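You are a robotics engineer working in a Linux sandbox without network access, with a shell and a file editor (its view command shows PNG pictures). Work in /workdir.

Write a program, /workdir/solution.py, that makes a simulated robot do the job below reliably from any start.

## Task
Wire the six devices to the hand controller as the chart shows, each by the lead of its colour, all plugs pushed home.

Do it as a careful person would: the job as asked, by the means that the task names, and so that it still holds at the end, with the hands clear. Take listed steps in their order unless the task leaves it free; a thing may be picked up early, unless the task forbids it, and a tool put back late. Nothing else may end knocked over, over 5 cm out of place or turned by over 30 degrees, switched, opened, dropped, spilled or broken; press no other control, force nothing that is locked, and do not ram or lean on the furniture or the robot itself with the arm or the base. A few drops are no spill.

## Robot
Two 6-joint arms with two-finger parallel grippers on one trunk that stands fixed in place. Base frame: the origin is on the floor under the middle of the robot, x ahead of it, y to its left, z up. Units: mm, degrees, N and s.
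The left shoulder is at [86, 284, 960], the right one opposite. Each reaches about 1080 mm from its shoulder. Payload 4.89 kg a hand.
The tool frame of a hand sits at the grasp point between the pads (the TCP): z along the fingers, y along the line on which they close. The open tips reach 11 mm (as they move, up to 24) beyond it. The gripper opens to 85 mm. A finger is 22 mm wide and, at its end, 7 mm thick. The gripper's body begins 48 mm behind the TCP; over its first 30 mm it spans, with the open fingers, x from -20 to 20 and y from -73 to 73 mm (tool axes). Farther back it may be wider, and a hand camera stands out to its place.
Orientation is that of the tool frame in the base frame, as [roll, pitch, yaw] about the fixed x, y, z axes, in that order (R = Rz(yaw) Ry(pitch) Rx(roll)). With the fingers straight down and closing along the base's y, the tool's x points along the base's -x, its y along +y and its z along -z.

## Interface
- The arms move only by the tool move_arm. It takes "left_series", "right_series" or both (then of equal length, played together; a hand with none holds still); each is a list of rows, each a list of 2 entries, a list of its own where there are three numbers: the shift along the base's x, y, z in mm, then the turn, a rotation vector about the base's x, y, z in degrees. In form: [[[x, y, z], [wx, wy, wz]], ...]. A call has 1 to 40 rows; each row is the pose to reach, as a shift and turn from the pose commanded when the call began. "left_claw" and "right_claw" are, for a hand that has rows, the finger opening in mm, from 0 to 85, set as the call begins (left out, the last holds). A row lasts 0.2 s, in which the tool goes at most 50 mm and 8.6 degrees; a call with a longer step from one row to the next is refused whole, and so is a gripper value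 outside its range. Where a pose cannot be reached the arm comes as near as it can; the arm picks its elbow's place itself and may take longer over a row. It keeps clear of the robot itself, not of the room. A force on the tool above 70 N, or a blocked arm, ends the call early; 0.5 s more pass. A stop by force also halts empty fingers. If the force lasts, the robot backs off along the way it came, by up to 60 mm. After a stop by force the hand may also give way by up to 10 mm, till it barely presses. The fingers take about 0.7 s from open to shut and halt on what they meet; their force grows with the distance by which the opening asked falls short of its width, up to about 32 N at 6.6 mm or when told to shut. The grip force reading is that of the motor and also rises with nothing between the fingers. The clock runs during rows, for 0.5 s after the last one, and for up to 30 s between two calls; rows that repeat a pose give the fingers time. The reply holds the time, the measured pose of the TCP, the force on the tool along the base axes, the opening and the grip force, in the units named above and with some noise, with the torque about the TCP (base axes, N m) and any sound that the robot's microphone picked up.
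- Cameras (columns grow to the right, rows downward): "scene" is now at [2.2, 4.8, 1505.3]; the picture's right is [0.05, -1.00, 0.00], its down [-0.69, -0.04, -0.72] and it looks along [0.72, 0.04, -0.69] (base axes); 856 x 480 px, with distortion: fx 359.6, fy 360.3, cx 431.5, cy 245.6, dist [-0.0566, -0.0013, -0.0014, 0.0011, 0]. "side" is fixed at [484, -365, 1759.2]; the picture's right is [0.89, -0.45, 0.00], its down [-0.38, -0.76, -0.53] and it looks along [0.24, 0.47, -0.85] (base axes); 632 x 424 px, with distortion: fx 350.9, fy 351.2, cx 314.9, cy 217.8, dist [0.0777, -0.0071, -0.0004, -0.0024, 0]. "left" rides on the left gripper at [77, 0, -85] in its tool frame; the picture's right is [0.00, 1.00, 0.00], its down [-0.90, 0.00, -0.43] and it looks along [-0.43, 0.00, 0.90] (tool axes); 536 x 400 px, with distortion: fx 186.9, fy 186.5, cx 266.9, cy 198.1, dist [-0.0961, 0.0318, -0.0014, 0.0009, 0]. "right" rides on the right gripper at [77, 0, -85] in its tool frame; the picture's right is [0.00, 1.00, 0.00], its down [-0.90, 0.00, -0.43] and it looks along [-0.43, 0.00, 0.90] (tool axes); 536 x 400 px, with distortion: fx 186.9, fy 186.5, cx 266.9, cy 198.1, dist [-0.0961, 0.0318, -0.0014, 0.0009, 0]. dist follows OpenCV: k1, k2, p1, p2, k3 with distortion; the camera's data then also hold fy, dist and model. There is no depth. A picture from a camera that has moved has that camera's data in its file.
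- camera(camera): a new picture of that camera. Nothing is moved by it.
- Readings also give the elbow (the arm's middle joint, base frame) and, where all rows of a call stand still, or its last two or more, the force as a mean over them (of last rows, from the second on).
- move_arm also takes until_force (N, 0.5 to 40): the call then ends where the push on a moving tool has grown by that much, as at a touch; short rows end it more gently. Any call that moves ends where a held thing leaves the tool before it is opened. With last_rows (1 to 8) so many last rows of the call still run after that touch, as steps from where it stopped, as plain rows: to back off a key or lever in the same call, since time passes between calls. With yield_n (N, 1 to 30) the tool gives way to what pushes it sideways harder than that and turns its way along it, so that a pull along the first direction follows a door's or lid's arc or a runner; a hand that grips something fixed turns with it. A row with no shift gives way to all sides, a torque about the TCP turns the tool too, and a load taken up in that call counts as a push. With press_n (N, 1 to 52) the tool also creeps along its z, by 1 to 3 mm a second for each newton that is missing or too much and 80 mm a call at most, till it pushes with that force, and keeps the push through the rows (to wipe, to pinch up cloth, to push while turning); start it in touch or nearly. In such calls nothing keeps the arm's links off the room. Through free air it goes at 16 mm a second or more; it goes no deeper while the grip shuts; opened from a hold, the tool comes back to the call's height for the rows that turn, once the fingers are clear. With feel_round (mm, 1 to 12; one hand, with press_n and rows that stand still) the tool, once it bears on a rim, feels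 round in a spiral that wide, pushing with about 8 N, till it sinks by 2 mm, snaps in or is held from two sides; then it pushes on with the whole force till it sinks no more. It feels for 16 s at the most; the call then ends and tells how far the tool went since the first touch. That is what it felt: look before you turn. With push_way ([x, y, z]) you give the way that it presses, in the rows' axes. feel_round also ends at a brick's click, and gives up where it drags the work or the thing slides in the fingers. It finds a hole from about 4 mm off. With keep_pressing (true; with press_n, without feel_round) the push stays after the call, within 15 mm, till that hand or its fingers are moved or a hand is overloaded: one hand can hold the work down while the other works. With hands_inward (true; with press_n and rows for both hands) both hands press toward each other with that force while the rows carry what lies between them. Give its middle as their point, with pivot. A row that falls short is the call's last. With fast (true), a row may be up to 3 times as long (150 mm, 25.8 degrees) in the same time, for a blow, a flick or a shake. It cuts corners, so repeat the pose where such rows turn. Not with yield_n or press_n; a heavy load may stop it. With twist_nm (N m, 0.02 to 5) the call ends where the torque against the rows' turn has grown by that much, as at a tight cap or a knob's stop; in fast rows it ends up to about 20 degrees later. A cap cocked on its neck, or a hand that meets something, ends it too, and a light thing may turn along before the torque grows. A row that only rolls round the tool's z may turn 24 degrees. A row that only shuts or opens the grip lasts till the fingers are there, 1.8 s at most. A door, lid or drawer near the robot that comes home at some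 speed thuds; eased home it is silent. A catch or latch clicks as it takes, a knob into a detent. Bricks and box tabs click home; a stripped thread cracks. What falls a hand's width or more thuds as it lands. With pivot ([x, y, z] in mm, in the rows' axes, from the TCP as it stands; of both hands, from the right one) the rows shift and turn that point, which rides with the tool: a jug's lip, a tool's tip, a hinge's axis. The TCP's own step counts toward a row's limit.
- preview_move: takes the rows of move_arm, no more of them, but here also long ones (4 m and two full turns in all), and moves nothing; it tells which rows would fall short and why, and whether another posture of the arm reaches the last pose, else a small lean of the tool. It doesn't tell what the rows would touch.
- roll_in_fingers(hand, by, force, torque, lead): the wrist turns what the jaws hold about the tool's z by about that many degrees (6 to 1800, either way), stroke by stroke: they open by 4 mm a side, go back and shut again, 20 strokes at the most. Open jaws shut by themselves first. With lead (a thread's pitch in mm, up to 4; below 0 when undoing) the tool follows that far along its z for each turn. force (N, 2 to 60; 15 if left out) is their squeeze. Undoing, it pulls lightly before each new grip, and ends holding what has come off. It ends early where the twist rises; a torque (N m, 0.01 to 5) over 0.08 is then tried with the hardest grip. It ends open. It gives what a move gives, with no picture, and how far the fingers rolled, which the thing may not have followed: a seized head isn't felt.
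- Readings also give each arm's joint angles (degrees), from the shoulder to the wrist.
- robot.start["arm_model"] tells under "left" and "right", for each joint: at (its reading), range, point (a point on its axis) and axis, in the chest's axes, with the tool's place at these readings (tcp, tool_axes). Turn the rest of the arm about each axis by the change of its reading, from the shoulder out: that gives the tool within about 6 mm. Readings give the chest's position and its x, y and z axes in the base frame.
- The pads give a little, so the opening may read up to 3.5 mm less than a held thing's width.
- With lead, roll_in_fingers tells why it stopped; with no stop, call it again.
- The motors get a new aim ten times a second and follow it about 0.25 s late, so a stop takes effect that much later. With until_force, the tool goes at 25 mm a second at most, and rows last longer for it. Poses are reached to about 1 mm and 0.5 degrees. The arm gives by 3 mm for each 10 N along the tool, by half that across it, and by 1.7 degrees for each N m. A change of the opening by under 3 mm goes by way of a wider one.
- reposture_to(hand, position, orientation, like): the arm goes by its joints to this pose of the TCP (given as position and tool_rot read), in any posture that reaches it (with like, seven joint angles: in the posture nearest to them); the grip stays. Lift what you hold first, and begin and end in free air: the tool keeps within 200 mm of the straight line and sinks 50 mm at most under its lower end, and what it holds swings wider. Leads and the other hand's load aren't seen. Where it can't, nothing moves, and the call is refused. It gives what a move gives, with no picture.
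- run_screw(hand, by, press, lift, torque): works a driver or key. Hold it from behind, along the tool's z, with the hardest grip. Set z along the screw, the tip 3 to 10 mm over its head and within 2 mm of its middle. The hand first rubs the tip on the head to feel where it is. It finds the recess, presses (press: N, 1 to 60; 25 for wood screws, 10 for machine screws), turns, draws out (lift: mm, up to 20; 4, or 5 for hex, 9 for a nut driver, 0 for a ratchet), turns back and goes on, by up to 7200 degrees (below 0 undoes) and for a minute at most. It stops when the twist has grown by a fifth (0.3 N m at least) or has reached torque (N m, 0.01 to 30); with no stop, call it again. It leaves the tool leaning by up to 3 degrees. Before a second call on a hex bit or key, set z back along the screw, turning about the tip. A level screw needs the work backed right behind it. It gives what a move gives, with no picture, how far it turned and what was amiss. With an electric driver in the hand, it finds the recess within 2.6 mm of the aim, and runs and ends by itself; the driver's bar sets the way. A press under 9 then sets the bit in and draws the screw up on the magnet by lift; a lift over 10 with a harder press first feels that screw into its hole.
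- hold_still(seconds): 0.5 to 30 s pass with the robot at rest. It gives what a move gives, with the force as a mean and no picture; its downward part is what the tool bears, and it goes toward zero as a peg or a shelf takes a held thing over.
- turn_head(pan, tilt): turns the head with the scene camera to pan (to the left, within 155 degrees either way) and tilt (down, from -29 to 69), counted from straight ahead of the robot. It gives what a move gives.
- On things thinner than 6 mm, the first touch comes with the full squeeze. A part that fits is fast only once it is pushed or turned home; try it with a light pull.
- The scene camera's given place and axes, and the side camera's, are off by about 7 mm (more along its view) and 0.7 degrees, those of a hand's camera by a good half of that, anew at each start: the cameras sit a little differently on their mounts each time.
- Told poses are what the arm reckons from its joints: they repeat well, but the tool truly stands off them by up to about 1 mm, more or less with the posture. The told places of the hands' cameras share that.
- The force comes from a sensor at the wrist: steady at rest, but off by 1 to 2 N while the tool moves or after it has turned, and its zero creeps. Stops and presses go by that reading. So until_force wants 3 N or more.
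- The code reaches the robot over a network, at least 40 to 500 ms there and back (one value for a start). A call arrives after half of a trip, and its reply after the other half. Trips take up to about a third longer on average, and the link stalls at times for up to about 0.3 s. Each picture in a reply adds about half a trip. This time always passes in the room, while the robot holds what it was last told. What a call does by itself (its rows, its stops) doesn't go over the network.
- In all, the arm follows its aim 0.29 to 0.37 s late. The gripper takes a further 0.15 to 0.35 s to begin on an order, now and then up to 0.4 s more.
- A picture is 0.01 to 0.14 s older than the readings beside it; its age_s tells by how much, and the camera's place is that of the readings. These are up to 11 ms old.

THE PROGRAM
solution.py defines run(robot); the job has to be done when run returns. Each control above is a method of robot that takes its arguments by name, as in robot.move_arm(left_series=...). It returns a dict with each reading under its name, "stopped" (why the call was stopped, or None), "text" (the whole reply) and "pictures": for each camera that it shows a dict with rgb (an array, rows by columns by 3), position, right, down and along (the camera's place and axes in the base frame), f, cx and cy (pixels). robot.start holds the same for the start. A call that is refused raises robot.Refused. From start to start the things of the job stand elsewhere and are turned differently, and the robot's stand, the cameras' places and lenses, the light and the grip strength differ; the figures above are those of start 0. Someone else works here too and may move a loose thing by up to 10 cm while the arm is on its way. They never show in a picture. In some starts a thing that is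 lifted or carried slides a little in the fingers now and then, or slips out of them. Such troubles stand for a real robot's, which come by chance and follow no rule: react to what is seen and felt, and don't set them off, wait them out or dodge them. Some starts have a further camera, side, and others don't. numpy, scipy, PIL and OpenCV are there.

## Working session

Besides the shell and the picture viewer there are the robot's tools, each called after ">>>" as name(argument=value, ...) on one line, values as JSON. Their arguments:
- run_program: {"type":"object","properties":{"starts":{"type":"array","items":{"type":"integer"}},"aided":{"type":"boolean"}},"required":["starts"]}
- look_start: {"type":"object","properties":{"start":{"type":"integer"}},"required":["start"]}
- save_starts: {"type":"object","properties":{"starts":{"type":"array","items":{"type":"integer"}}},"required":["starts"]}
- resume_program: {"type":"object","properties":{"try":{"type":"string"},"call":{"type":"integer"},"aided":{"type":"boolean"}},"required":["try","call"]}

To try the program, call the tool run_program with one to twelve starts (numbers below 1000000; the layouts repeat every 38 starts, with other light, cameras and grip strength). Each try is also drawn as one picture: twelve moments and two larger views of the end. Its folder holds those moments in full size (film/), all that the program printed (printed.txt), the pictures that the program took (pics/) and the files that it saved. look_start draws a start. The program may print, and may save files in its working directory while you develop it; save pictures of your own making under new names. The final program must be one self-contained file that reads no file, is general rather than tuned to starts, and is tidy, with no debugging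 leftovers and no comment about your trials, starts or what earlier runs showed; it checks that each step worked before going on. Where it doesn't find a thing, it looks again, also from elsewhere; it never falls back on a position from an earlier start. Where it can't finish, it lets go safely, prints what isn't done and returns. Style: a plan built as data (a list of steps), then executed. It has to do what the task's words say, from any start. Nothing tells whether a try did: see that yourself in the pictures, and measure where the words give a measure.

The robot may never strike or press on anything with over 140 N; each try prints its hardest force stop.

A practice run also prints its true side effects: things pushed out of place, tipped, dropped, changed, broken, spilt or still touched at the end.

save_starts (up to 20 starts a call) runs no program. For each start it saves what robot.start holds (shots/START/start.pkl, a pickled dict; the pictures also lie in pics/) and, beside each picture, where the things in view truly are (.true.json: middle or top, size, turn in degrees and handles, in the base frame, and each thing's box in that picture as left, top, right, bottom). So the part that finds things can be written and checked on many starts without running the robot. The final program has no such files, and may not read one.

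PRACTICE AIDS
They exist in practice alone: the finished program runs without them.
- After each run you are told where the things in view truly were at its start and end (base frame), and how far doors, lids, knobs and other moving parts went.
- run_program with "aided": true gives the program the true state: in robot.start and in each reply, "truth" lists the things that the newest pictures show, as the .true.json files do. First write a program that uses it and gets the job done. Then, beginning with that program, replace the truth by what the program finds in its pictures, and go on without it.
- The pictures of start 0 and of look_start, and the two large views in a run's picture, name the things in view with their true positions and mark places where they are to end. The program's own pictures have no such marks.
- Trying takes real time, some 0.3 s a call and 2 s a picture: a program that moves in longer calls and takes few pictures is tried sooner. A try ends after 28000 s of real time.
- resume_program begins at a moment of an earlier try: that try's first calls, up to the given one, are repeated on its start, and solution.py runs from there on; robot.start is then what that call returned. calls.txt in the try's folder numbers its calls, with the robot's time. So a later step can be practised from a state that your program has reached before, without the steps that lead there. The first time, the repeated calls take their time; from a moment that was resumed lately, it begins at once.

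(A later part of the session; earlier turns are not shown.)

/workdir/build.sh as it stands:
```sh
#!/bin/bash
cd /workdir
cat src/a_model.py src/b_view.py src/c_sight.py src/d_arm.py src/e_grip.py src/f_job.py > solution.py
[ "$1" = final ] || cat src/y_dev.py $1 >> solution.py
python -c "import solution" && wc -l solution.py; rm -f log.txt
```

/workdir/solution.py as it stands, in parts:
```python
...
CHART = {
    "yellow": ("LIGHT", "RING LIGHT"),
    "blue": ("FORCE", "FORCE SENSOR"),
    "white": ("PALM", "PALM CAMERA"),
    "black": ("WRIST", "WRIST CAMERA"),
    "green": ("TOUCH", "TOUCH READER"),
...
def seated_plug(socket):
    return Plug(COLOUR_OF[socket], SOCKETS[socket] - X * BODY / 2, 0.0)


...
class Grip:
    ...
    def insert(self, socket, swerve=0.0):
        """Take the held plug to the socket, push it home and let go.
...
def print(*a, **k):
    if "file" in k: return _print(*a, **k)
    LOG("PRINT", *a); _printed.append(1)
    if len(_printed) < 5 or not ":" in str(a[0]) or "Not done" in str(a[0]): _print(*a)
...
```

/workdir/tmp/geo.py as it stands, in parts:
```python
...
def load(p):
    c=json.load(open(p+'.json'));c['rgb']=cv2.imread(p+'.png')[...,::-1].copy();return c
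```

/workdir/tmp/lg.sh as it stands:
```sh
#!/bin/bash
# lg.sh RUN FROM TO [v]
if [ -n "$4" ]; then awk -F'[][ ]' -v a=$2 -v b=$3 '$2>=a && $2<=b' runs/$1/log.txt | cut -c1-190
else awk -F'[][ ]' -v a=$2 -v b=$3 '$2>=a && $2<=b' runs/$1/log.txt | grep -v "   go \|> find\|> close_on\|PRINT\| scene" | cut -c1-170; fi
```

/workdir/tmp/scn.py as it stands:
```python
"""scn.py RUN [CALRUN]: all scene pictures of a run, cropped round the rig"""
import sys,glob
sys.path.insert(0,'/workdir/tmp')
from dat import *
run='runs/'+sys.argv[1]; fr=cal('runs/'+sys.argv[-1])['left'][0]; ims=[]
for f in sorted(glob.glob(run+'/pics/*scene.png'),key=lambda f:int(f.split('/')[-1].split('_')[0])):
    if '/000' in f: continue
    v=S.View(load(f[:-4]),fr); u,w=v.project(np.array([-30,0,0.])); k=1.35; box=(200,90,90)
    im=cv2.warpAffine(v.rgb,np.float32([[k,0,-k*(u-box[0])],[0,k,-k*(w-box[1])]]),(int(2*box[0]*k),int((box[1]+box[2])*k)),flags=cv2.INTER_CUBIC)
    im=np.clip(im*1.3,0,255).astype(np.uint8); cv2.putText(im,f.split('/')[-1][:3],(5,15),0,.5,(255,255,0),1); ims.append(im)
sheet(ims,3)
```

View /workdir/tmp/a.png

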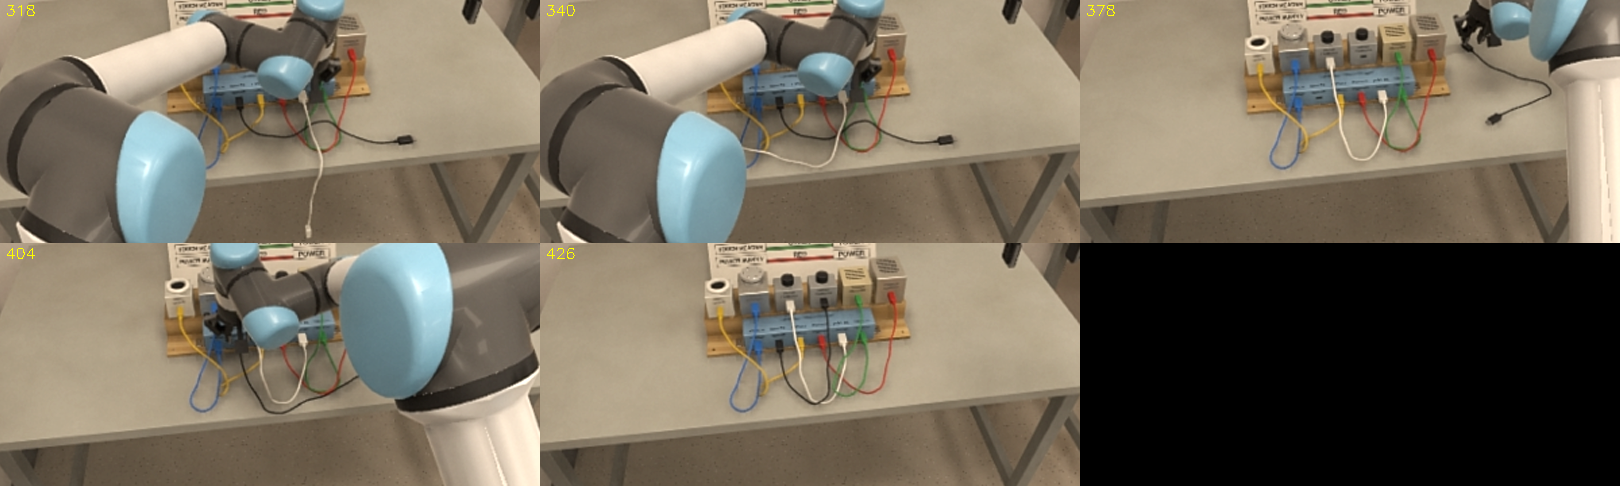

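```bash
cd /workdir && ./build.sh
```

```text
1378 solution.py
```

>>> run_program(starts=[20,22,23,24,25,26,27,29,30,31,32,33], aided=true)

```text
start 20: the program ran to its end; ended at 750 s after 314 calls; force stops 0; side effects: none; picture: runs/020_start20/film.png
truly, at the start (base frame, mm): yellow lead middle [727.0, -475.0, 742.0]; yellow plug middle [798.0, -419.0, 746.0], turned -64.0 degrees; yellow plug middle [863.0, -426.0, 746.0], turned -64.0 degrees; blue lead middle [824.0, 296.0, 744.0]; blue plug middle [905.0, 271.0, 747.0], turned -109.0 degrees; blue plug middle [968.0, 285.0, 747.0], turned -109.0 degrees; white lead middle [822.0, 393.0, 742.0]; white plug middle [910.0, 396.0, 745.0], turned -75.0 degrees; white plug middle [955.0, 443.0, 745.0], turned -76.0 degrees; black lead middle [833.0, -381.0, 742.0]; black plug middle [916.0, -350.0, 745.0], turned -82.0 degrees; black plug middle [975.0, -376.0, 745.0], turned -82.0 degrees; green lead middle [702.0, 381.0, 744.0]; green plug middle [777.0, 321.0, 746.0], turned -119.0 degrees; green plug middle [831.0, 327.0, 747.0], turned -121.0 degrees; red lead middle [745.0, -579.0, 742.0]
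truly, at the end (base frame, mm): yellow lead middle [718.0, 63.0, 778.0]; yellow plug middle [777.0, -27.0, 772.0], turned -90.0 degrees; yellow plug middle [841.0, 140.0, 825.0], turned -90.0 degrees; blue lead middle [701.0, 68.0, 771.0]; blue plug middle [776.0, 64.0, 771.0], turned -90.0 degrees; blue plug middle [841.0, 63.0, 825.0], turned -90.0 degrees; white lead middle [702.0, -52.0, 773.0]; white plug middle [774.0, -119.0, 771.0], turned -90.0 degrees; white plug middle [838.0, -13.0, 826.0], turned -90.0 degrees; black lead middle [703.0, -47.0, 771.0]; black plug middle [774.0, 18.0, 772.0], turned -90.0 degrees; black plug middle [838.0, -88.0, 825.0], turned -90.0 degrees; green lead middle [705.0, -139.0, 774.0]; green plug middle [777.0, -165.0, 772.0], turned -90.0 degrees; green plug middle [841.0, -164.0, 825.0], turned -90.0 degrees; red lead middle [706.0, -163.0, 770.0]
All twelve plugs are home.
clock 749.7 calls 314

start 22: the program ran to its end; ended at 849 s after 354 calls; force stops 0; side effects: none; picture: runs/020_start22/film.png
truly, at the start (base frame, mm): yellow lead middle [809.0, -315.0, 742.0]; yellow plug middle [900.0, -312.0, 746.0], turned -101.0 degrees; yellow plug middle [947.0, -356.0, 746.0], turned -101.0 degrees; blue lead middle [705.0, 281.0, 743.0]; blue plug middle [789.0, 313.0, 747.0], turned -56.0 degrees; blue plug middle [815.0, 372.0, 747.0], turned -56.0 degrees; white lead middle [702.0, 471.0, 742.0]; white plug middle [783.0, 508.0, 745.0], turned -53.0 degrees; white plug middle [806.0, 568.0, 745.0], turned -53.0 degrees; black lead middle [652.0, -197.0, 742.0]; black plug middle [740.0, -190.0, 745.0], turned -99.0 degrees; black plug middle [789.0, -233.0, 745.0], turned -99.0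 degrees; green lead middle [768.0, 509.0, 745.0]; green plug middle [841.0, 453.0, 746.0], turned -102.0 degrees; green plug middle [902.0, 475.0, 746.0], turned -102.0 degrees; red lead middle [681.0, -430.0, 742.0]
truly, at the end (base frame, mm): yellow lead middle [718.0, 164.0, 777.0]; yellow plug middle [777.0, 73.0, 772.0], turned -90.0 degrees; yellow plug middle [841.0, 240.0, 825.0], turned -90.0 degrees; blue lead middle [704.0, 186.0, 772.0]; blue plug middle [777.0, 165.0, 772.0], turned -90.0 degrees; blue plug middle [841.0, 163.0, 825.0], turned -90.0 degrees; white lead middle [702.0, 49.0, 775.0]; white plug middle [774.0, -19.0, 772.0], turned -90.0 degrees; white plug middle [838.0, 88.0, 826.0], turned -90.0 degrees; black lead middle [701.0, 55.0, 774.0]; black plug middle [775.0, 119.0, 772.0], turned -90.0 degrees; black plug middle [838.0, 12.0, 825.0], turned -90.0 degrees; green lead middle [713.0, -33.0, 766.0]; green plug middle [777.0, -65.0, 772.0], turned -90.0 degrees; green plug middle [841.0, -64.0, 825.0], turned -90.0 degrees; red lead middle [706.0, -66.0, 775.0]
All twelve plugs are home.
clock 849.0 calls 354

start 23: the program ran to its end; ended at 809 s after 327 calls; force stops 0; side effects: none; picture: runs/020_start23/film.png
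truly, at the start (base frame, mm): yellow lead middle [829.0, -507.0, 742.0]; yellow plug middle [909.0, -465.0, 746.0], turned -75.0 degrees; yellow plug middle [971.0, -484.0, 746.0], turned -75.0 degrees; blue lead middle [794.0, 201.0, 743.0]; blue plug middle [882.0, 184.0, 747.0], turned -88.0 degrees; blue plug middle [936.0, 220.0, 747.0], turned -88.0 degrees; white lead middle [789.0, 332.0, 742.0]; white plug middle [875.0, 350.0, 745.0], turned -66.0 degrees; white plug middle [912.0, 403.0, 745.0], turned -66.0 degrees; black lead middle [861.0, -455.0, 742.0]; black plug middle [934.0, -414.0, 745.0], turned -62.0 degrees; black plug middle [999.0, -418.0, 745.0], turned -62.0 degrees; green lead middle [846.0, 286.0, 742.0]; green plug middle [936.0, 278.0, 746.0], turned -82.0 degrees; green plug middle [986.0, 320.0, 746.0], turned -82.0 degrees; red lead middle [815.0, -616.0, 742.0]
truly, at the end (base frame, mm): yellow lead middle [720.0, 13.0, 774.0]; yellow plug middle [777.0, -77.0, 772.0], turned -90.0 degrees; yellow plug middle [841.0, 90.0, 825.0], turned -90.0 degrees; blue lead middle [720.0, 40.0, 770.0]; blue plug middle [841.0, 14.0, 825.0], turned -90.0 degrees; blue plug middle [776.0, 15.0, 772.0], turned -90.0 degrees; white lead middle [702.0, -102.0, 773.0]; white plug middle [774.0, -169.0, 772.0], turned -90.0 degrees; white plug middle [838.0, -63.0, 825.0], turned -90.0 degrees; black lead middle [701.0, -86.0, 774.0]; black plug middle [774.0, -31.0, 772.0], turned -90.0 degrees; black plug middle [838.0, -138.0, 825.0], turned -91.0 degrees; green lead middle [707.0, -184.0, 774.0]; green plug middle [777.0, -215.0, 772.0], turned -90.0 degrees; green plug middle [841.0, -214.0, 825.0], turned -90.0 degrees; red lead middle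 [707.0, -219.0, 771.0]
the blue lead to FORCE SENSOR: the grip on the blue plug reads 21.2 mm
All twelve plugs are home.
clock 808.6 calls 327

start 24: the program ran to its end; ended at 878 s after 319 calls; force stops 0; side effects: none; picture: runs/020_start24/film.png
truly, at the start (base frame, mm): yellow lead middle [865.0, -337.0, 742.0]; yellow plug middle [953.0, -316.0, 746.0], turned -89.0 degrees; yellow plug middle [1008.0, -349.0, 746.0], turned -89.0 degrees; blue lead middle [812.0, 271.0, 743.0]; blue plug middle [902.0, 266.0, 747.0], turned -81.0 degrees; blue plug middle [951.0, 309.0, 747.0], turned -81.0 degrees; white lead middle [709.0, 501.0, 742.0]; white plug middle [781.0, 451.0, 745.0], turned -112.0 degrees; white plug middle [845.0, 461.0, 745.0], turned -112.0 degrees; black lead middle [714.0, -274.0, 742.0]; black plug middle [798.0, -244.0, 745.0], turned -83.0 degrees; black plug middle [856.0, -272.0, 745.0], turned -83.0 degrees; green lead middle [691.0, 436.0, 742.0]; green plug middle [753.0, 370.0, 746.0], turned -124.0 degrees; green plug middle [818.0, 367.0, 746.0], turned -124.0 degrees; red lead middle [812.0, -414.0, 742.0]
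truly, at the end (base frame, mm): yellow lead middle [770.0, 113.0, 775.0]; yellow plug middle [827.0, 23.0, 772.0], turned -90.0 degrees; yellow plug middle [891.0, 189.0, 825.0], turned -90.0 degrees; blue lead middle [769.0, 139.0, 769.0]; blue plug middle [890.0, 113.0, 824.0], turned -90.0 degrees; blue plug middle [827.0, 114.0, 772.0], turned -90.0 degrees; white lead middle [751.0, -2.0, 775.0]; white plug middle [824.0, -70.0, 772.0], turned -90.0 degrees; white plug middle [888.0, 37.0, 826.0], turned -90.0 degrees; black lead middle [751.0, 5.0, 774.0]; black plug middle [824.0, 68.0, 772.0], turned -90.0 degrees; black plug middle [888.0, -38.0, 825.0], turned -90.0 degrees; green lead middle [757.0, -89.0, 769.0]; green plug middle [827.0, -115.0, 772.0], turned -90.0 degrees; green plug middle [891.0, -114.0, 825.0], turned -90.0 degrees; red lead middle [756.0, -115.0, 776.0]
All twelve plugs are home.
clock 877.2 calls 319

start 25: the program ran to its end; ended at 1814 s after 748 calls; force stops 0; side effects: none; picture: runs/020_start25/film.png
truly, at the start (base frame, mm): yellow lead middle [810.0, -431.0, 745.0]; yellow plug middle [900.0, -418.0, 746.0], turned -93.0 degrees; yellow plug middle [951.0, -454.0, 746.0], turned -90.0 degrees; blue lead middle [797.0, 232.0, 743.0]; blue plug middle [887.0, 227.0, 747.0], turned -81.0 degrees; blue plug middle [936.0, 269.0, 747.0], turned -81.0 degrees; white lead middle [666.0, 423.0, 742.0]; white plug middle [754.0, 416.0, 745.0], turned -82.0 degrees; white plug middle [804.0, 457.0, 745.0], turned -82.0 degrees; black lead middle [813.0, -404.0, 743.0]; black plug middle [885.0, -358.0, 745.0], turned -78.0 degrees; black plug middle [954.0, -374.0, 745.0], turned -71.0 degrees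; green lead middle [763.0, 300.0, 742.0]; green plug middle [852.0, 316.0, 746.0], turned -67.0 degrees; green plug middle [889.0, 369.0, 746.0], turned -67.0 degrees; red lead middle [803.0, -501.0, 742.0]
truly, at the end (base frame, mm): yellow lead middle [753.0, 4.0, 787.0]; yellow plug middle [776.0, -27.0, 771.0], turned -91.0 degrees; yellow plug middle [840.0, 139.0, 825.0], turned -89.0 degrees; blue lead middle [724.0, 95.0, 768.0]; blue plug middle [840.0, 63.0, 825.0], turned -90.0 degrees; blue plug middle [776.0, 64.0, 772.0], turned -90.0 degrees; white lead middle [703.0, -51.0, 768.0]; white plug middle [767.0, -121.0, 766.0], turned -87.0 degrees; white plug middle [838.0, -12.0, 823.0], turned -90.0 degrees; black lead middle [699.0, -93.0, 761.0]; black plug middle [736.0, -38.0, 754.0], turned -9.0 degrees; black plug middle [761.0, 16.0, 761.0], turned -62.0 degrees; green lead middle [732.0, -121.0, 766.0]; green plug middle [777.0, -165.0, 772.0], turned -90.0 degrees; green plug middle [841.0, -164.0, 825.0], turned -90.0 degrees; red lead middle [717.0, -185.0, 767.0]
the black lead to WRIST: the black plug is not where it was seen
WRIST: the right hand was stopped: stopped in row 10 (right hand): the force on the tool changed by as much as was asked; the commanded pose now lies on the row's line, as far along as the tool got
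the black lead to WRIST: the right hand was stopped: stopped in row 2 (right hand): the force on the tool changed by as much as was asked; the commanded pose now lies on the row's line, as far along as the tool got
the black lead to WRIST CAMERA: something is in the way of the fingers at the black plug
clock 1813.6 calls 748

start 26: the program ran to its end; ended at 816 s after 318 calls; force stops 0; side effects: none; picture: runs/020_start26/film.png
truly, at the start (base frame, mm): yellow lead middle [831.0, -491.0, 742.0]; yellow plug middle [918.0, -467.0, 746.0], turned -87.0 degrees; yellow plug middle [974.0, -498.0, 746.0], turned -87.0 degrees; blue lead middle [735.0, 233.0, 744.0]; blue plug middle [816.0, 195.0, 747.0], turned -104.0 degrees; blue plug middle [874.0, 205.0, 747.0], turned -106.0 degrees; white lead middle [771.0, 408.0, 742.0]; white plug middle [837.0, 349.0, 745.0], turned -118.0 degrees; white plug middle [901.0, 353.0, 745.0], turned -118.0 degrees; black lead middle [743.0, -406.0, 742.0]; black plug middle [820.0, -364.0, 745.0], turned -74.0 degrees; black plug middle [882.0, -382.0, 745.0], turned -74.0 degrees; green lead middle [835.0, 263.0, 742.0]; green plug middle [925.0, 257.0, 746.0], turned -81.0 degrees; green plug middle [975.0, 300.0, 746.0], turned -80.0 degrees; red lead middle [708.0, -606.0, 742.0]
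truly, at the end (base frame, mm): yellow lead middle [718.0, 13.0, 777.0]; yellow plug middle [777.0, -77.0, 772.0], turned -90.0 degrees; yellow plug middle [840.0, 89.0, 825.0], turned -89.0 degrees; blue lead middle [704.0, 37.0, 772.0]; blue plug middle [777.0, 14.0, 772.0], turned -90.0 degrees; blue plug middle [841.0, 13.0, 825.0], turned -90.0 degrees; white lead middle [701.0, -103.0, 776.0]; white plug middle [774.0, -170.0, 772.0], turned -90.0 degrees; white plug middle [838.0, -63.0, 826.0], turned -90.0 degrees; black lead middle [701.0, -95.0, 775.0]; black plug middle [774.0, -31.0, 772.0], turned -90.0 degrees; black plug middle [838.0, -138.0, 826.0], turned -90.0 degrees; green lead middle [704.0, -198.0, 770.0]; green plug middle [777.0, -215.0, 772.0], turned -90.0 degrees; green plug middle [841.0, -214.0, 825.0], turned -90.0 degrees; red lead middle [707.0, -213.0, 775.0]
All twelve plugs are home.
clock 815.4 calls 318

start 27: the program ran to its end; ended at 913 s after 320 calls; force stops 0; side effects: none; picture: runs/020_start27/film.png
truly, at the start (base frame, mm): yellow lead middle [836.0, -449.0, 742.0]; yellow plug middle [931.0, -435.0, 746.0], turned -122.0 degrees; yellow plug middle [959.0, -493.0, 746.0], turned -122.0 degrees; blue lead middle [732.0, 162.0, 743.0]; blue plug middle [820.0, 145.0, 747.0], turned -88.0 degrees; blue plug middle [874.0, 180.0, 747.0], turned -88.0 degrees; white lead middle [850.0, 367.0, 742.0]; white plug middle [911.0, 304.0, 745.0], turned -123.0 degrees; white plug middle [976.0, 303.0, 745.0], turned -123.0 degrees; black lead middle [630.0, -436.0, 742.0]; black plug middle [709.0, -398.0, 745.0], turned -77.0 degrees; black plug middle [771.0, -418.0, 745.0], turned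 -77.0 degrees; green lead middle [692.0, 270.0, 742.0]; green plug middle [771.0, 226.0, 746.0], turned -107.0 degrees; green plug middle [833.0, 242.0, 746.0], turned -107.0 degrees; red lead middle [663.0, -628.0, 742.0]
truly, at the end (base frame, mm): yellow lead middle [734.0, -63.0, 781.0]; yellow plug middle [841.0, 40.0, 825.0], turned -90.0 degrees; yellow plug middle [777.0, -127.0, 772.0], turned -90.0 degrees; blue lead middle [704.0, -15.0, 771.0]; blue plug middle [776.0, -35.0, 772.0], turned -90.0 degrees; blue plug middle [841.0, -36.0, 825.0], turned -90.0 degrees; white lead middle [701.0, -151.0, 775.0]; white plug middle [775.0, -219.0, 772.0], turned -90.0 degrees; white plug middle [838.0, -112.0, 826.0], turned -90.0 degrees; black lead middle [701.0, -145.0, 774.0]; black plug middle [774.0, -81.0, 772.0], turned -90.0 degrees; black plug middle [838.0, -188.0, 825.0], turned -90.0 degrees; green lead middle [704.0, -248.0, 769.0]; green plug middle [777.0, -265.0, 772.0], turned -90.0 degrees; green plug middle [841.0, -264.0, 825.0], turned -90.0 degrees; red lead middle [705.0, -264.0, 775.0]
All twelve plugs are home.
clock 912.5 calls 320

start 29: the program ran to its end; ended at 773 s after 318 calls; force stops 0; side effects: none; picture: runs/020_start29/film.png
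truly, at the start (base frame, mm): yellow lead middle [865.0, -392.0, 742.0]; yellow plug middle [950.0, -363.0, 746.0], turned -84.0 degrees; yellow plug middle [1009.0, -391.0, 746.0], turned -84.0 degrees; blue lead middle [818.0, 336.0, 742.0]; blue plug middle [907.0, 329.0, 747.0], turned -85.0 degrees; blue plug middle [959.0, 368.0, 747.0], turned -85.0 degrees; white lead middle [764.0, 483.0, 742.0]; white plug middle [848.0, 455.0, 745.0], turned -96.0 degrees; white plug middle [906.0, 483.0, 745.0], turned -96.0 degrees; black lead middle [738.0, -242.0, 742.0]; black plug middle [826.0, -248.0, 745.0], turned -107.0 degrees; black plug middle [869.0, -297.0, 745.0], turned -107.0 degrees; green lead middle [667.0, 362.0, 741.0]; green plug middle [757.0, 355.0, 746.0], turned -82.0 degrees; green plug middle [806.0, 397.0, 746.0], turned -82.0 degrees; red lead middle [680.0, -472.0, 742.0]
truly, at the end (base frame, mm): yellow lead middle [769.0, 113.0, 776.0]; yellow plug middle [827.0, 23.0, 772.0], turned -90.0 degrees; yellow plug middle [891.0, 190.0, 825.0], turned -90.0 degrees; blue lead middle [753.0, 133.0, 772.0]; blue plug middle [827.0, 115.0, 772.0], turned -90.0 degrees; blue plug middle [891.0, 114.0, 825.0], turned -90.0 degrees; white lead middle [751.0, -3.0, 774.0]; white plug middle [824.0, -69.0, 772.0], turned -90.0 degrees; white plug middle [888.0, 38.0, 826.0], turned -90.0 degrees; black lead middle [772.0, -20.0, 777.0]; black plug middle [887.0, -38.0, 827.0], turned -90.0 degrees; black plug middle [825.0, 69.0, 772.0], turned -90.0 degrees; green lead middle [759.0, -98.0, 769.0]; green plug middle [827.0, -115.0, 772.0], turned -90.0 degrees; green plug middle [891.0, -114.0, 825.0], turned -90.0 degrees; red lead middle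 [756.0, -109.0, 775.0]
All twelve plugs are home.
clock 772.3 calls 318

start 30: the program ran to its end; ended at 793 s after 328 calls; force stops 0; side effects: none; picture: runs/020_start30/film.png
truly, at the start (base frame, mm): yellow lead middle [767.0, -355.0, 742.0]; yellow plug middle [857.0, -363.0, 746.0], turned -107.0 degrees; yellow plug middle [900.0, -411.0, 746.0], turned -107.0 degrees; blue lead middle [777.0, 323.0, 743.0]; blue plug middle [866.0, 308.0, 747.0], turned -87.0 degrees; blue plug middle [919.0, 345.0, 747.0], turned -87.0 degrees; white lead middle [821.0, 493.0, 742.0]; white plug middle [901.0, 455.0, 745.0], turned -102.0 degrees; white plug middle [962.0, 476.0, 745.0], turned -102.0 degrees; black lead middle [829.0, -278.0, 742.0]; black plug middle [917.0, -279.0, 745.0], turned -104.0 degrees; black plug middle [962.0, -325.0, 745.0], turned -104.0 degrees; green lead middle [773.0, 419.0, 742.0]; green plug middle [859.0, 390.0, 746.0], turned -97.0 degrees; green plug middle [918.0, 417.0, 746.0], turned -97.0 degrees; red lead middle [728.0, -436.0, 742.0]
truly, at the end (base frame, mm): yellow lead middle [719.0, 114.0, 776.0]; yellow plug middle [777.0, 23.0, 772.0], turned -90.0 degrees; yellow plug middle [841.0, 190.0, 825.0], turned -90.0 degrees; blue lead middle [704.0, 136.0, 772.0]; blue plug middle [777.0, 115.0, 772.0], turned -90.0 degrees; blue plug middle [841.0, 114.0, 825.0], turned -90.0 degrees; white lead middle [701.0, -3.0, 775.0]; white plug middle [774.0, -69.0, 772.0], turned -90.0 degrees; white plug middle [838.0, 38.0, 826.0], turned -90.0 degrees; black lead middle [723.0, -20.0, 778.0]; black plug middle [838.0, -38.0, 827.0], turned -90.0 degrees; black plug middle [774.0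, 69.0, 772.0], turned -90.0 degrees; green lead middle [709.0, -99.0, 769.0]; green plug middle [777.0, -115.0, 772.0], turned -90.0 degrees; green plug middle [841.0, -114.0, 825.0], turned -90.0 degrees; red lead middle [706.0, -110.0, 776.0]
All twelve plugs are home.
clock 792.4 calls 328

start 31: the program ran to its end; ended at 788 s after 318 calls; force stops 0; side effects: none; picture: runs/020_start31/film.png
truly, at the start (base frame, mm): yellow lead middle [601.0, -298.0, 740.0]; yellow plug middle [690.0, -279.0, 746.0], turned -91.0 degrees; yellow plug middle [744.0, -312.0, 746.0], turned -89.0 degrees; blue lead middle [689.0, 158.0, 743.0]; blue plug middle [773.0, 190.0, 747.0], turned -57.0 degrees; blue plug middle [800.0, 248.0, 747.0], turned -57.0 degrees; white lead middle [750.0, 381.0, 742.0]; white plug middle [837.0, 399.0, 745.0], turned -65.0 degrees; white plug middle [872.0, 453.0, 745.0], turned -65.0 degrees; black lead middle [763.0, -345.0, 742.0]; black plug middle [848.0, -320.0, 745.0], turned -85.0 degrees; black plug middle [904.0, -352.0, 745.0], turned -88.0 degrees; green lead middle [841.0, 214.0, 748.0]; green plug middle [933.0, 227.0, 746.0], turned -54.0 degrees; green plug middle [958.0, 287.0, 746.0], turned -54.0 degrees; red lead middle [823.0, -497.0, 742.0]
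truly, at the end (base frame, mm): yellow lead middle [708.0, 64.0, 783.0]; yellow plug middle [777.0, -27.0, 772.0], turned -90.0 degrees; yellow plug middle [841.0, 140.0, 825.0], turned 93.0 degrees; blue lead middle [724.0, 94.0, 769.0]; blue plug middle [841.0, 64.0, 825.0], turned -90.0 degrees; blue plug middle [777.0, 65.0, 772.0], turned -90.0 degrees; white lead middle [701.0, -54.0, 774.0]; white plug middle [774.0, -120.0, 772.0], turned -90.0 degrees; white plug middle [838.0, -13.0, 826.0], turned -90.0 degrees; black lead middle [724.0, -70.0, 777.0]; black plug middle [838.0, -88.0, 825.0], turned -90.0 degrees; black plug middle [775.0, 19.0, 772.0], turned -90.0 degrees; green lead middle [723.0, -128.0, 765.0]; green plug middle [832.0, -163.0, 824.0], turned -93.0 degrees; green plug middle [777.0, -165.0, 772.0], turned -90.0 degrees; red lead middle [707.0, -166.0, 773.0]
All twelve plugs are home.
clock 787.3 calls 318

start 32: the program ran to its end; ended at 850 s after 358 calls; force stops 0; side effects: none; picture: runs/020_start32/film.png
truly, at the start (base frame, mm): yellow lead middle [843.0, -386.0, 742.0]; yellow plug middle [930.0, -363.0, 746.0], turned -88.0 degrees; yellow plug middle [986.0, -395.0, 746.0], turned -88.0 degrees; blue lead middle [664.0, 353.0, 741.0]; blue plug middle [738.0, 301.0, 747.0], turned -113.0 degrees; blue plug middle [801.0, 311.0, 747.0], turned -113.0 degrees; white lead middle [775.0, 541.0, 742.0]; white plug middle [843.0, 484.0, 745.0], turned -117.0 degrees; white plug middle [907.0, 489.0, 745.0], turned -117.0 degrees; black lead middle [717.0, -278.0, 742.0]; black plug middle [805.0, -272.0, 745.0], turned -99.0 degrees; black plug middle [854.0, -314.0, 745.0], turned -99.0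 degrees; green lead middle [808.0, 425.0, 742.0]; green plug middle [893.0, 395.0, 746.0], turned -97.0 degrees; green plug middle [952.0, 423.0, 746.0], turned -97.0 degrees; red lead middle [792.0, -444.0, 742.0]
truly, at the end (base frame, mm): yellow lead middle [769.0, 113.0, 777.0]; yellow plug middle [827.0, 23.0, 772.0], turned -90.0 degrees; yellow plug middle [891.0, 190.0, 825.0], turned -90.0 degrees; blue lead middle [754.0, 135.0, 772.0]; blue plug middle [827.0, 114.0, 772.0], turned -90.0 degrees; blue plug middle [891.0, 113.0, 825.0], turned -90.0 degrees; white lead middle [752.0, -2.0, 774.0]; white plug middle [824.0, -69.0, 772.0], turned -90.0 degrees; white plug middle [888.0, 37.0, 826.0], turned -90.0 degrees; black lead middle [752.0, 5.0, 772.0]; black plug middle [824.0, 69.0, 772.0], turned -90.0 degrees; black plug middle [888.0, -38.0, 825.0], turned -90.0 degrees; green lead middle [756.0, -86.0, 773.0]; green plug middle [827.0, -115.0, 772.0], turned -90.0 degrees; green plug middle [891.0, -114.0, 825.0], turned -90.0 degrees; red lead middle [757.0, -115.0, 773.0]
All twelve plugs are home.
clock 849.9 calls 358

start 33: the program ran to its end; ended at 761 s after 326 calls; force stops 0; side effects: none; picture: runs/020_start33/film.png
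truly, at the start (base frame, mm): yellow lead middle [766.0, -467.0, 742.0]; yellow plug middle [853.0, -428.0, 746.0], turned -76.0 degrees; yellow plug middle [905.0, -447.0, 746.0], turned -78.0 degrees; blue lead middle [600.0, 230.0, 740.0]; blue plug middle [689.0, 216.0, 747.0], turned -86.0 degrees; blue plug middle [741.0, 254.0, 747.0], turned -86.0 degrees; white lead middle [631.0, 457.0, 742.0]; white plug middle [701.0, 403.0, 745.0], turned -115.0 degrees; white plug middle [765.0, 411.0, 745.0], turned -115.0 degrees; black lead middle [751.0, -394.0, 742.0]; black plug middle [832.0, -360.0, 745.0], turned -80.0 degrees; black plug middle [893.0, -384.0, 745.0], turned -80.0 degrees; green lead middle [697.0, 372.0, 742.0]; green plug middle [786.0, 354.0, 746.0], turned -89.0 degrees; green plug middle [840.0, 389.0, 746.0], turned -89.0 degrees; red lead middle [826.0, -505.0, 744.0]
truly, at the end (base frame, mm): yellow lead middle [720.0, 64.0, 778.0]; yellow plug middle [777.0, -27.0, 772.0], turned -90.0 degrees; yellow plug middle [841.0, 140.0, 825.0], turned -90.0 degrees; blue lead middle [705.0, 89.0, 773.0]; blue plug middle [777.0, 65.0, 772.0], turned -90.0 degrees; blue plug middle [841.0, 64.0, 825.0], turned -90.0 degrees; white lead middle [701.0, -52.0, 775.0]; white plug middle [774.0, -119.0, 773.0], turned -90.0 degrees; white plug middle [838.0, -12.0, 826.0], turned -90.0 degrees; black lead middle [701.0, -45.0, 773.0]; black plug middle [774.0, 19.0, 772.0], turned -90.0 degrees; black plug middle [838.0, -88.0, 825.0], turned -90.0 degrees; green lead middle [706.0, -135.0, 773.0]; green plug middle [777.0, -165.0, 772.0], turned -90.0 degrees; green plug middle [841.0, -164.0, 825.0], turned -90.0 degrees; red lead middle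 [706.0, -166.0, 772.0]
the red lead to POWER SUPPLY: the grip on the red plug reads 18.2 mm
All twelve plugs are home.
clock 760.5 calls 326
```

```bash
cd /workdir && cat > tmp/hist.py <<'E'
"""hist.py RUNGLOB : for each seated plug, when its true place first left home"""
import sys,glob,pickle,numpy as np
sys.path.insert(0,'/workdir')
import solution as S
for run in sorted(r for a in sys.argv[1:] for r in glob.glob('runs/'+a)):
    D=pickle.load(open(run+'/data.pkl','rb')); st={}; ev=[]
    for n,h,p,o,T in D:
        for c,pos,yaw in T:
            for s in S.CHART[c]:
                d=pos-S.seated_plug(s).centre
                if np.linalg.norm(d)<16:
                    home=abs(d[0])<2.2
                    if st.get(s,(True,))[0]!=home: ev.append((n,s,'home' if home else 'OUT',d.round(1).tolist()))
                    st[s]=(home,d)
    print(run[5:],len(st),ev)
E
python tmp/hist.py '020*' '016*' '014*'; grep -n "pop" runs/020_start31/log.txt | cut -c1-200; tmp/lg.sh 020_start31 69 100 v | grep -v "true"
```

```text
014_start0 10 []
014_start2 10 []
014_start3 10 []
014_start34 10 []
014_start5 8 []
014_start8 10 []
016_start10 5 []
016_start11 10 []
016_start12 9 []
016_start13 10 []
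016_start15 10 []
016_start17 10 [(230, 'RING LIGHT', 'OUT', [5.0, -0.9, -1.1])]
016_start18 10 []
016_start21 9 [(353, 'LIGHT', 'OUT', [5.0, 0.6, -0.9]), (373, 'RING LIGHT', 'OUT', [5.6, 0.4, -0.9])]
016_start4 10 []
016_start6 9 []
016_start7 10 []
016_start9 10 []
020_start20 10 []
020_start22 10 [(113, 'FORCE', 'OUT', [2.4, -1.1, 0.7]), (152, 'FORCE', 'home', [1.6, 0.1, -0.6]), (192, 'FORCE', 'OUT', [2.4, -1.1, 0.7]), (192, 'FORCE SENSOR', 'OUT', [2.4, -2.4, 0.7]), (210, 'FORCE', 'home', [1.6, 0.1, -0.6]), (210, 'FORCE SENSOR', 'home', [1.6, -0.9, -0.6]), (271, 'FORCE', 'OUT', [2.4, -1.1, 0.7]), (271, 'FORCE SENSOR', 'OUT', [2.4, -2.4, 0.7]), (271, 'WRIST', 'OUT', [2.2, -1.1, 0.7]), (313, 'FORCE', 'home', [1.6, 0.1, -0.6]), (313, 'FORCE SENSOR', 'home', [1.6, -0.9, -0.6]), (313, 'WRIST', 'home', [1.6, 0.1, -0.6]), (332, 'FORCE', 'OUT', [2.4, -1.1, 0.7]), (332, 'FORCE SENSOR', 'OUT', [2.4, -2.4, 0.7]), (332, 'WRIST', 'OUT', [2.2, -1.1, 0.7]), (336, 'FORCE', 'home', [1.6, 0.1, -0.6]), (336, 'FORCE SENSOR', 'home', [1.6, -0.9, -0.6]), (336, 'WRIST', 'home', [1.6, 0.1, -0.6]), (343, 'FORCE', 'OUT', [2.4, -1.1, 0.7]), (343, 'FORCE SENSOR', 'OUT', [2.4, -2.4, 0.7]), (343, 'WRIST', 'OUT', [2.2, -1.1, 0.7]), (347, 'FORCE', 'home', [1.6, 0.1, -0.6]), (347, 'FORCE SENSOR', 'home', [1.6, -0.9, -0.6]), (347, 'WRIST', 'home', [1.6, 0.1, -0.6])]
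020_start23 10 []
020_start24 10 []
020_start25 10 [(659, 'POWER', 'OUT', [-3.3, 0.5, -1.9]), (674, 'PALM', 'OUT', [-7.2, -1.5, -6.9])]
020_start26 10 []
020_start27 10 []
020_start29 10 []
020_start30 10 []
020_start31 10 [(93, 'TOUCH READER', 'OUT', [-9.2, 1.2, -1.5]), (175, 'RING LIGHT', 'OUT', [3.5, -0.8, -1.2])]
020_start32 10 []
020_start33 10 []
[069 146]    go l <[-16.7, -115.0, 31.7] y-0 l20> F [-0.4, 0.3, -0.4] w 12.0 {'until_force': 12} the force on the tool ch
[069 146] < is_fast True
[070 148]    go l <[-16.7, -115.0, 31.7] y-0 l20> F [-0.2, 0.1, 0.1] w 24.8 {'claw': 25.0} 
[071 149] == fill TOUCH READER 0
[071 149] > find  green
[074 154]    pic left <[-60.4, 159.7, 174.1] y-0 l5> w 85.2
[074 154] < find [<green [-77.6, 206.3, 6.0] y100 s0.91>]
[074 154] > examine <left l20 c1.5> <green [-77.6, 206.3, 6.0] y100 s0.91>
[075 159]    go l <[-76.9, 205.5, 65.1] y100 l20> F [-11.5, -0.1, 1.7] w 26.4 {'claw': 26} 
[076 159]    pic left <[-76.9, 205.5, 65.1] y100 l20> w 26.4
[076 159] < examine [<green [-80.2, 209.2, 6.0] y102 s1.08>, ]
[076 159] > close_on <left l20 c4.5> <green [-80.2, 209.2, 6.0] y102 s1.08>
[078 164]    go l <[-79.7, 208.1, 8.5] y102 l20> F [-0.2, -0.0, 0.3] w 26.4 {'until_force': 7} 
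[079 166]    go l <[-79.7, 208.1, 8.5] y102 l20> F [-0.2, -0.0, 0.7] w 12.0 {'claw': 0} 
[079 166] < close_on <left l20 c4.7>
[079 166] > insert <left l20 c4.7> TOUCH READER 0
[083 179]    go l <[26.9, -114.0, 87.6] y0 l20> F [11.1, 0.4, -1.9] w 12.0 {} 
[084 182]    go l <[36.1, -114.4, 86.2] y0 l20> F [-2.5, -0.5, 0.5] w 12.0 {'until_force': 17.0} the force on the tool ch
[085 190]    go l <[49.3, -114.1, 82.9] y0 l16> F [-0.4, -0.7, -0.1] w 12.0 {'feel_round': 5, 'press_n': 17.0} it sank and bears again, heard: snap
[086 191]    go l <[42.9, -113.7, 83.0] y-0 l16> F [3.8, -10.6, -1.6] w 12.0 {} 
[087 193]    go l <[40.8, -113.4, 82.7] y-0 l16> F [5.5, -10.9, -1.1] w 12.0 {} 
[088 195]    go l <[40.8, -113.5, 83.0] y-1 l15> F [0.0, -1.5, -0.5] w 12.0 {'until_force': 12} the force on the tool ch
[088 195] < is_fast True
[089 197]    go l <[40.8, -113.5, 83.0] y-1 l15> F [0.5, -0.1, -0.1] w 24.8 {'claw': 25.0} 
[090 198] == fill FORCE 0
[090 198] > find  blue
[093 203]    pic left <[10.9, 268.0, 175.4] y-0 l5> w 85.2
[093 203] < find [<blue [-18.5, 238.6, 7.0] y33 s0.92>, <blue [8.6, 297.2, 7.0] y33 s0.92>]
[093 203] > examine <left l20 c1.5> <blue [8.6, 297.2, 7.0] y33 s0.92>
[094 206]    go l <[6.9, 296.0, 64.6] y33 l20> F [-4.7, 0.1, 1.1] w 30.0 {'claw': 30} 
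[095 206]    pic left <[6.9, 296.0, 64.6] y33 l20> w 30.0
[095 206] < examine [<blue [8.3, 297.4, 7.0] y33 s1.07>, ]
[095 206] > close_on <left l20 c1.5> <blue [8.3, 297.4, 7.0] y33 s1.07>
[097 211]    go l <[7.3, 297.2, 5.0] y33 l20> F [0.3, 0.1, -0.1] w 30.0 {'until_force': 7} 
[098 213]    go l <[7.4, 297.1, 5.5] y33 l20> F [0.4, 0.5, 0.1] w 16.0 {'claw': 0} 
[098 213] < close_on <left l20 c1.7>
[098 213] > hoist <left l20 c1.7> <blue [-15.0, 115.0, 32.0] y0 s0.00> [-85.0, 390.0, 0.0]
```

```bash
cd /workdir && grep -n "pop" runs/020_start25/log.txt | cut -c1-200; tmp/lg.sh 020_start25 140 750 | grep -v "   pic\|true\|is_fast" | cut -c1-150 | head -190
```

```text
351:[361 913]    go r <[-45.5, 68.5, 32.1] y-0 l20> F [1.5, 1.2, 0.7] w 17.3 {}  heard: pop
380:[396 1007]    go r <[-45.1, 69.4, 31.9] y-0 l20> F [1.3, 1.1, 1.0] w 16.7 {}  heard: pop
409:[431 1102]    go r <[-46.0, 68.4, 32.0] y-0 l20> F [1.3, 0.3, 0.1] w 16.7 {}  heard: pop
507:[529 1326]    go r <[-45.5, 69.1, 33.3] y-0 l20> F [2.5, 1.5, 2.3] w 17.3 {}  heard: pop
567:[577 1452]    go r <[-60.6, -33.2, 106.1] y86 l20> F [1.4, 3.2, -0.8] w 17.3 {'until_force': 7.0} the force on the tool ch heard: pop
653:[670 1648]    go r <[-80.8, -63.4, 9.6] y74 l-0> F [-1.3, 0.5, 1.1] w 0.0 {'claw': 0}  heard: pop
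[141 356] > insert <right l20 c1.0> LIGHT 0
[150 377] == fill RING LIGHT 0
[153 381] < find [<yellow [-109.0, -288.0, 6.0] y-84 s0.91>]
[153 381] > examine <right l20 c1.5> <yellow [-109.0, -288.0, 6.0] y-84 s0.91>
[155 387] < examine [<yellow [-108.8, -288.7, 6.0] y-84 s1.05>, ]
[158 394] < close_on <right l20 c4.8>
[158 394] > insert <right l20 c4.8> RING LIGHT 0
[169 421] == fill POWER 0
[172 427] < find [<red [95.2, -416.0, 6.5] y9 s0.93>, <red [155.2, -438.8, 6.5] y10 s0.90>]
[172 427] > examine <right l20 c1.5> <red [95.2, -416.0, 6.5] y9 s0.93>
[174 430] < examine [<red [94.8, -415.6, 6.5] y9 s1.07>, ]
[177 438] < close_on <right l20 c1.8>
[177 438] > hoist <right l20 c1.8> <red [-15.0, -23.0, 32.0] y0 s0.00> [-85.0, -298.0, 0.0]
[181 468] > insert <right l20 c1.8> POWER 0
[190 488] == fill POWER SUPPLY 0
[193 493] < find [<red [-77.2, -299.5, 6.5] y-74 s0.91>]
[193 493] > examine <right l20 c1.5> <red [-77.2, -299.5, 6.5] y-74 s0.91>
[195 498] < examine [<red [-77.1, -298.6, 6.5] y-75 s1.05>, ]
[198 505] < close_on <right l20 c1.4>
[198 505] > insert <right l20 c1.4> POWER SUPPLY 0
[208 530] == fill WRIST 0
[226 562] < find [<black [-112.2, -96.6, 5.5] y-94 s0.59>, <black [-120.6, -140.1, 5.5] y-80 s0.60>]
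[227 566] > examine <right l20 c1.5> <black [-112.2, -96.6, 5.5] y-94 s0.59>
[229 571] !! examine the black plug is not where it was seen
[230 571] > let_go 
[230 571] == fill WRIST 1
[248 607] < find [<black [-120.3, -142.5, 5.5] y-81 s0.70>, <black [-112.2, -100.8, 5.5] y-96 s0.66>]
[249 611] > examine <right l20 c1.5> <black [-120.3, -142.5, 5.5] y-81 s0.70>
[251 616] < examine [<black [-120.2, -142.0, 5.5] y-79 s0.70>, ]
[254 623] < close_on <right l20 c6.4>
[254 623] > hoist <right l20 c6.4> <black [-15.0, 69.0, 32.0] y0 s0.00> [-85.0, -206.0, 0.0]
[255 631] !! hoist the right hand was stopped: stopped in row 10 (right hand): the force on the tool changed by as much as was asked; the commanded po
[255 631] > put_down  <right l20 c6.4> WRIST
[255 631] < best_spot <black [130.0, -440.0, 5.5] y0 s0.00>
[255 631] > hoist <right l20 c6.4> <black [130.0, -440.0, 5.5] y0 s0.00> [-105.0, -440.0, 0.0]
[256 632] !! hoist the right hand was stopped: stopped in row 2 (right hand): the force on the tool changed by as much as was asked; the commanded pos
[257 632] > let_go 
[260 646] == fill WRIST 2
[278 681] < find [<black [-92.5, -162.6, 5.5] y-78 s0.87>, <black [-122.2, -665.5, 5.5] y90 s0.60>]
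[279 684] > examine <right l20 c1.5> <black [-92.5, -162.6, 5.5] y-78 s0.87>
[281 689] < examine [<black [-91.9, -165.2, 5.5] y-79 s0.96>, ]
[284 697] < close_on <right l20 c2.0>
[284 697] > hoist <right l20 c2.0> <black [-15.0, 69.0, 32.0] y0 s0.00> [-100.0, -206.0, 0.0]
[289 730] > insert <right l20 c2.0> WRIST 0
[299 750] == fill PALM 0
[303 760] < find [<white [-36.2, 465.5, 5.5] y8 s0.87>, <white [13.3, 506.7, 5.5] y9 s0.92>]
[303 760] > examine <left l20 c1.5> <white [-36.2, 465.5, 5.5] y8 s0.87>
[305 763] < examine [<white [-36.7, 465.5, 5.5] y8 s1.02>, ]
[308 770] < close_on <left l20 c1.7>
[308 770] > hoist <left l20 c1.7> <white [-15.0, -69.0, 32.0] y0 s0.00> [-85.0, 206.0, 0.0]
[313 803] > insert <left l20 c1.7> PALM 0
[322 822] == fill PALM CAMERA 0
[325 827] < find [<white [-151.5, 193.9, 5.5] y88 s0.90>]
[325 827] > examine <left l20 c1.5> <white [-151.5, 193.9, 5.5] y88 s0.90>
[327 832] < examine [<white [-151.7, 194.1, 5.5] y88 s1.02>, ]
[330 840] < close_on <left l20 c1.3>
[330 840] > insert <left l20 c1.3> PALM CAMERA 0
[340 864] == fill WRIST CAMERA 0
[355 894] < find []
[355 894] > start_over  black
[355 894] > grip_seated  WRIST
[360 909] < close_on <right l20 c1.4>
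[360 909] < grip_seated <right l20 c1.4>
[360 909] > draw_out <right l20 c1.4> WRIST
[362 914] > hoist <right l20 c1.4> <black [-15.0, 69.0, 32.0] y0 s0.00> [-85.0, -206.0, 0.0]
[366 943] > insert <right l20 c1.4> WRIST 0
[376 964] == fill WRIST CAMERA 1
[390 989] < find []
[390 989] > start_over  black
[390 989] > grip_seated  WRIST
[395 1004] < close_on <right l20 c1.5>
[395 1004] < grip_seated <right l20 c1.5>
[395 1004] > draw_out <right l20 c1.5> WRIST
[397 1009] > hoist <right l20 c1.5> <black [-15.0, 69.0, 32.0] y0 s0.00> [-60.0, -206.0, 0.0]
[401 1038] > insert <right l20 c1.5> WRIST 0
[411 1058] == fill WRIST CAMERA 2
[425 1084] < find []
[425 1084] > start_over  black
[425 1084] > grip_seated  WRIST
[430 1098] < close_on <right l20 c2.0>
[430 1098] < grip_seated <right l20 c2.0>
[430 1098] > draw_out <right l20 c2.0> WRIST
[432 1104] > hoist <right l20 c2.0> <black [-15.0, 69.0, 32.0] y0 s0.00> [-100.0, -206.0, 0.0]
[436 1132] > insert <right l20 c2.0> WRIST 0
[446 1152] == fill WRIST CAMERA 3
[460 1178] < find [<black [-67.5, 4.9, 5.5] y-80 s0.66>]
[460 1178] > examine <left l20 c1.5> <black [-67.5, 4.9, 5.5] y-80 s0.66>
[462 1183] < examine [<black [-69.6, 7.3, 5.5] y-103 s0.58>, ]
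[464 1189] !! close_on something is in the way of the fingers at the black plug
[465 1189] > let_go 
[465 1189] == fill WRIST CAMERA 4
[481 1222] < find [<black [-65.0, -7.1, 5.5] y-138 s0.60>]
[482 1226] > examine <right l12 c1.5> <black [-65.0, -7.1, 5.5] y-138 s0.60>
[485 1233] < examine [<black [-74.8, -11.7, 5.5] y80 s0.61>, ]
[488 1245] !! close_on something is in the way of the fingers at the black plug
[489 1245] > let_go 
[489 1245] == fill WRIST CAMERA 5
[503 1271] < find [<black [-61.1, -2.7, 5.5] y75 s0.63>]
[503 1271] > drag  <black [-61.1, -2.7, 5.5] y75 s0.63> WRIST CAMERA
[505 1276] !! drag neither the black plug nor its cable can be gripped
[506 1276] > let_go 
[506 1276] == fill WRIST CAMERA 6
[520 1302] < find [<black [-60.8, -1.5, 5.5] y74 s0.68>]
[520 1302] > drag  <black [-60.8, -1.5, 5.5] y74 s0.68> WRIST CAMERA
[522 1307] !! drag neither the black plug nor its cable can be gripped
[523 1307] > let_go 
[523 1307] == fill WRIST CAMERA 7
[523 1307] > start_over  black
[523 1307] > grip_seated  WRIST
[528 1323] < close_on <right l20 c1.8>
[528 1323] < grip_seated <right l20 c1.8>
[528 1323] > draw_out <right l20 c1.8> WRIST
[530 1328] > hoist <right l20 c1.8> <black [-15.0, 69.0, 32.0] y0 s0.00> [-85.0, -206.0, 0.0]
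[534 1357] > insert <right l20 c1.8> WRIST 0
[544 1377] == fill WRIST CAMERA 8
[558 1403] < find [<black [-55.5, -8.3, 5.5] y74 s0.59>]
[559 1406] > examine <right l20 c1.5> <black [-55.5, -8.3, 5.5] y74 s0.59>
[561 1411] < examine [<black [-61.3, -6.0, 5.5] y98 s0.59>, ]
[564 1419] < close_on <right l20 c5.8>
[564 1419] > insert <right l20 c5.8> WRIST CAMERA 0
[565 1421] !! insert the right hand was stopped: stopped in row 4 (right hand): the held thing left the tool; the commanded pose is now the measured o
[565 1421] > put_down  <right l20 c5.8> WRIST CAMERA
[565 1421] < best_spot <black [-70.0, -225.0, 5.5] y-70 s0.00>
[566 1426] !! put_down the black plug slipped out
[567 1426] > let_go 
[567 1426] == fill WRIST CAMERA 9
[570 1432] < find [<black [-60.7, -13.4, 5.5] y84 s0.72>]
[570 1432] > examine <right l20 c1.5> <black [-60.7, -13.4, 5.5] y84 s0.72>
[572 1438] < examine [<black [-60.8, -5.0, 5.5] y86 s0.50>, ]
[575 1445] < close_on <right l20 c5.7>
[575 1445] > insert <right l20 c5.7> WRIST CAMERA 0
[576 1448] !! insert the right hand was stopped: stopped in row 6 (right hand): the force on the tool changed by as much as was asked; the commanded p
[576 1448] > put_down  <right l20 c5.7> WRIST CAMERA
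[576 1448] < best_spot <black [-70.0, -225.0, 5.5] y-70 s0.00>
[577 1452] !! put_down the right hand was stopped: stopped in row 8 (right hand): the force on the tool changed by as much as was asked; the commanded
[578 1452] > let_go 
[581 1464] == fill WRIST CAMERA 10
[596 1490] < find [<black [-49.4, 1.7, 5.5] y55 s0.63>]
[596 1490] > examine <left l20 c1.5> <black [-49.4, 1.7, 5.5] y55 s0.63>
[598 1495] !! examine the black plug is not where it was seen
[599 1495] > let_go 
[599 1495] == fill WRIST CAMERA 11
[614 1526] < find [<black [-50.0, 2.1, 5.5] y57 s0.65>]
[614 1526] > examine <left l20 c1.5> <black [-50.0, 2.1, 5.5] y57 s0.65>
[616 1531] < examine [<black [-55.9, 13.9, 5.5] y44 s0.58>, ]
[619 1538] !! close_on the grip on the black plug reads 14.3 mm
[620 1538] > let_go 
[631 1559] < empty_sockets {'WRIST'}
[642 1581] < empty_sockets set()
[642 1581] == fill WRIST 0
[665 1633] < find [<black [-52.5, 8.9, 5.5] y67 s0.70>]
[665 1633] > drag  <black [-52.5, 8.9, 5.5] y67 s0.70> WRIST
[667 1638] < best_spot <black [-82.5, 38.9, 5.5] y67 s0.70>
[670 1648] !! drag the grip on the black cable reads 0.0 mm
[671 1648] > let_go 
[671 1648] == fill WRIST 1
[694 1704] < find [<black [-121.8, -665.2, 5.5] y90 s0.59>, <black [-48.8, 22.9, 5.5] y55 s0.67>]
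[694 1704] > examine <right l20 c1.5> <black [-121.8, -665.2, 5.5] y90 s0.59>
[696 1709] !! examine the black plug is not where it was seen
[697 1709] > let_go 
[697 1709] == fill WRIST 2
[715 1746] < find [<black [-51.0, 34.5, 5.5] y57 s0.56>, <black [-121.9, -665.4, 5.5] y91 s0.58>]
[716 1750] > examine <right l20 c1.5> <black [-51.0, 34.5, 5.5] y57 s0.56>
[718 1754] < examine [<black [-52.2, 42.3, 5.5] y65 s0.59>, ]
[720 1759] !! close_on something is in the way of the fingers at the black plug
[721 1759] > let_go 
[721 1759] == fill WRIST 3
[740 1796] < find [<black [-122.5, -665.7, 5.5] y91 s0.59>, <black [-49.7, 34.6, 5.5] y54 s0.58>]
[741 1800] > examine <right l20 c1.5> <black [-122.5, -665.7, 5.5] y91 s0.59>
[743 1805] !! examine the black plug is not where it was seen
[744 1805] > let_go 
```

```bash
cd /workdir && python tmp/scn.py 020_start25
```

```text
(no output)
```

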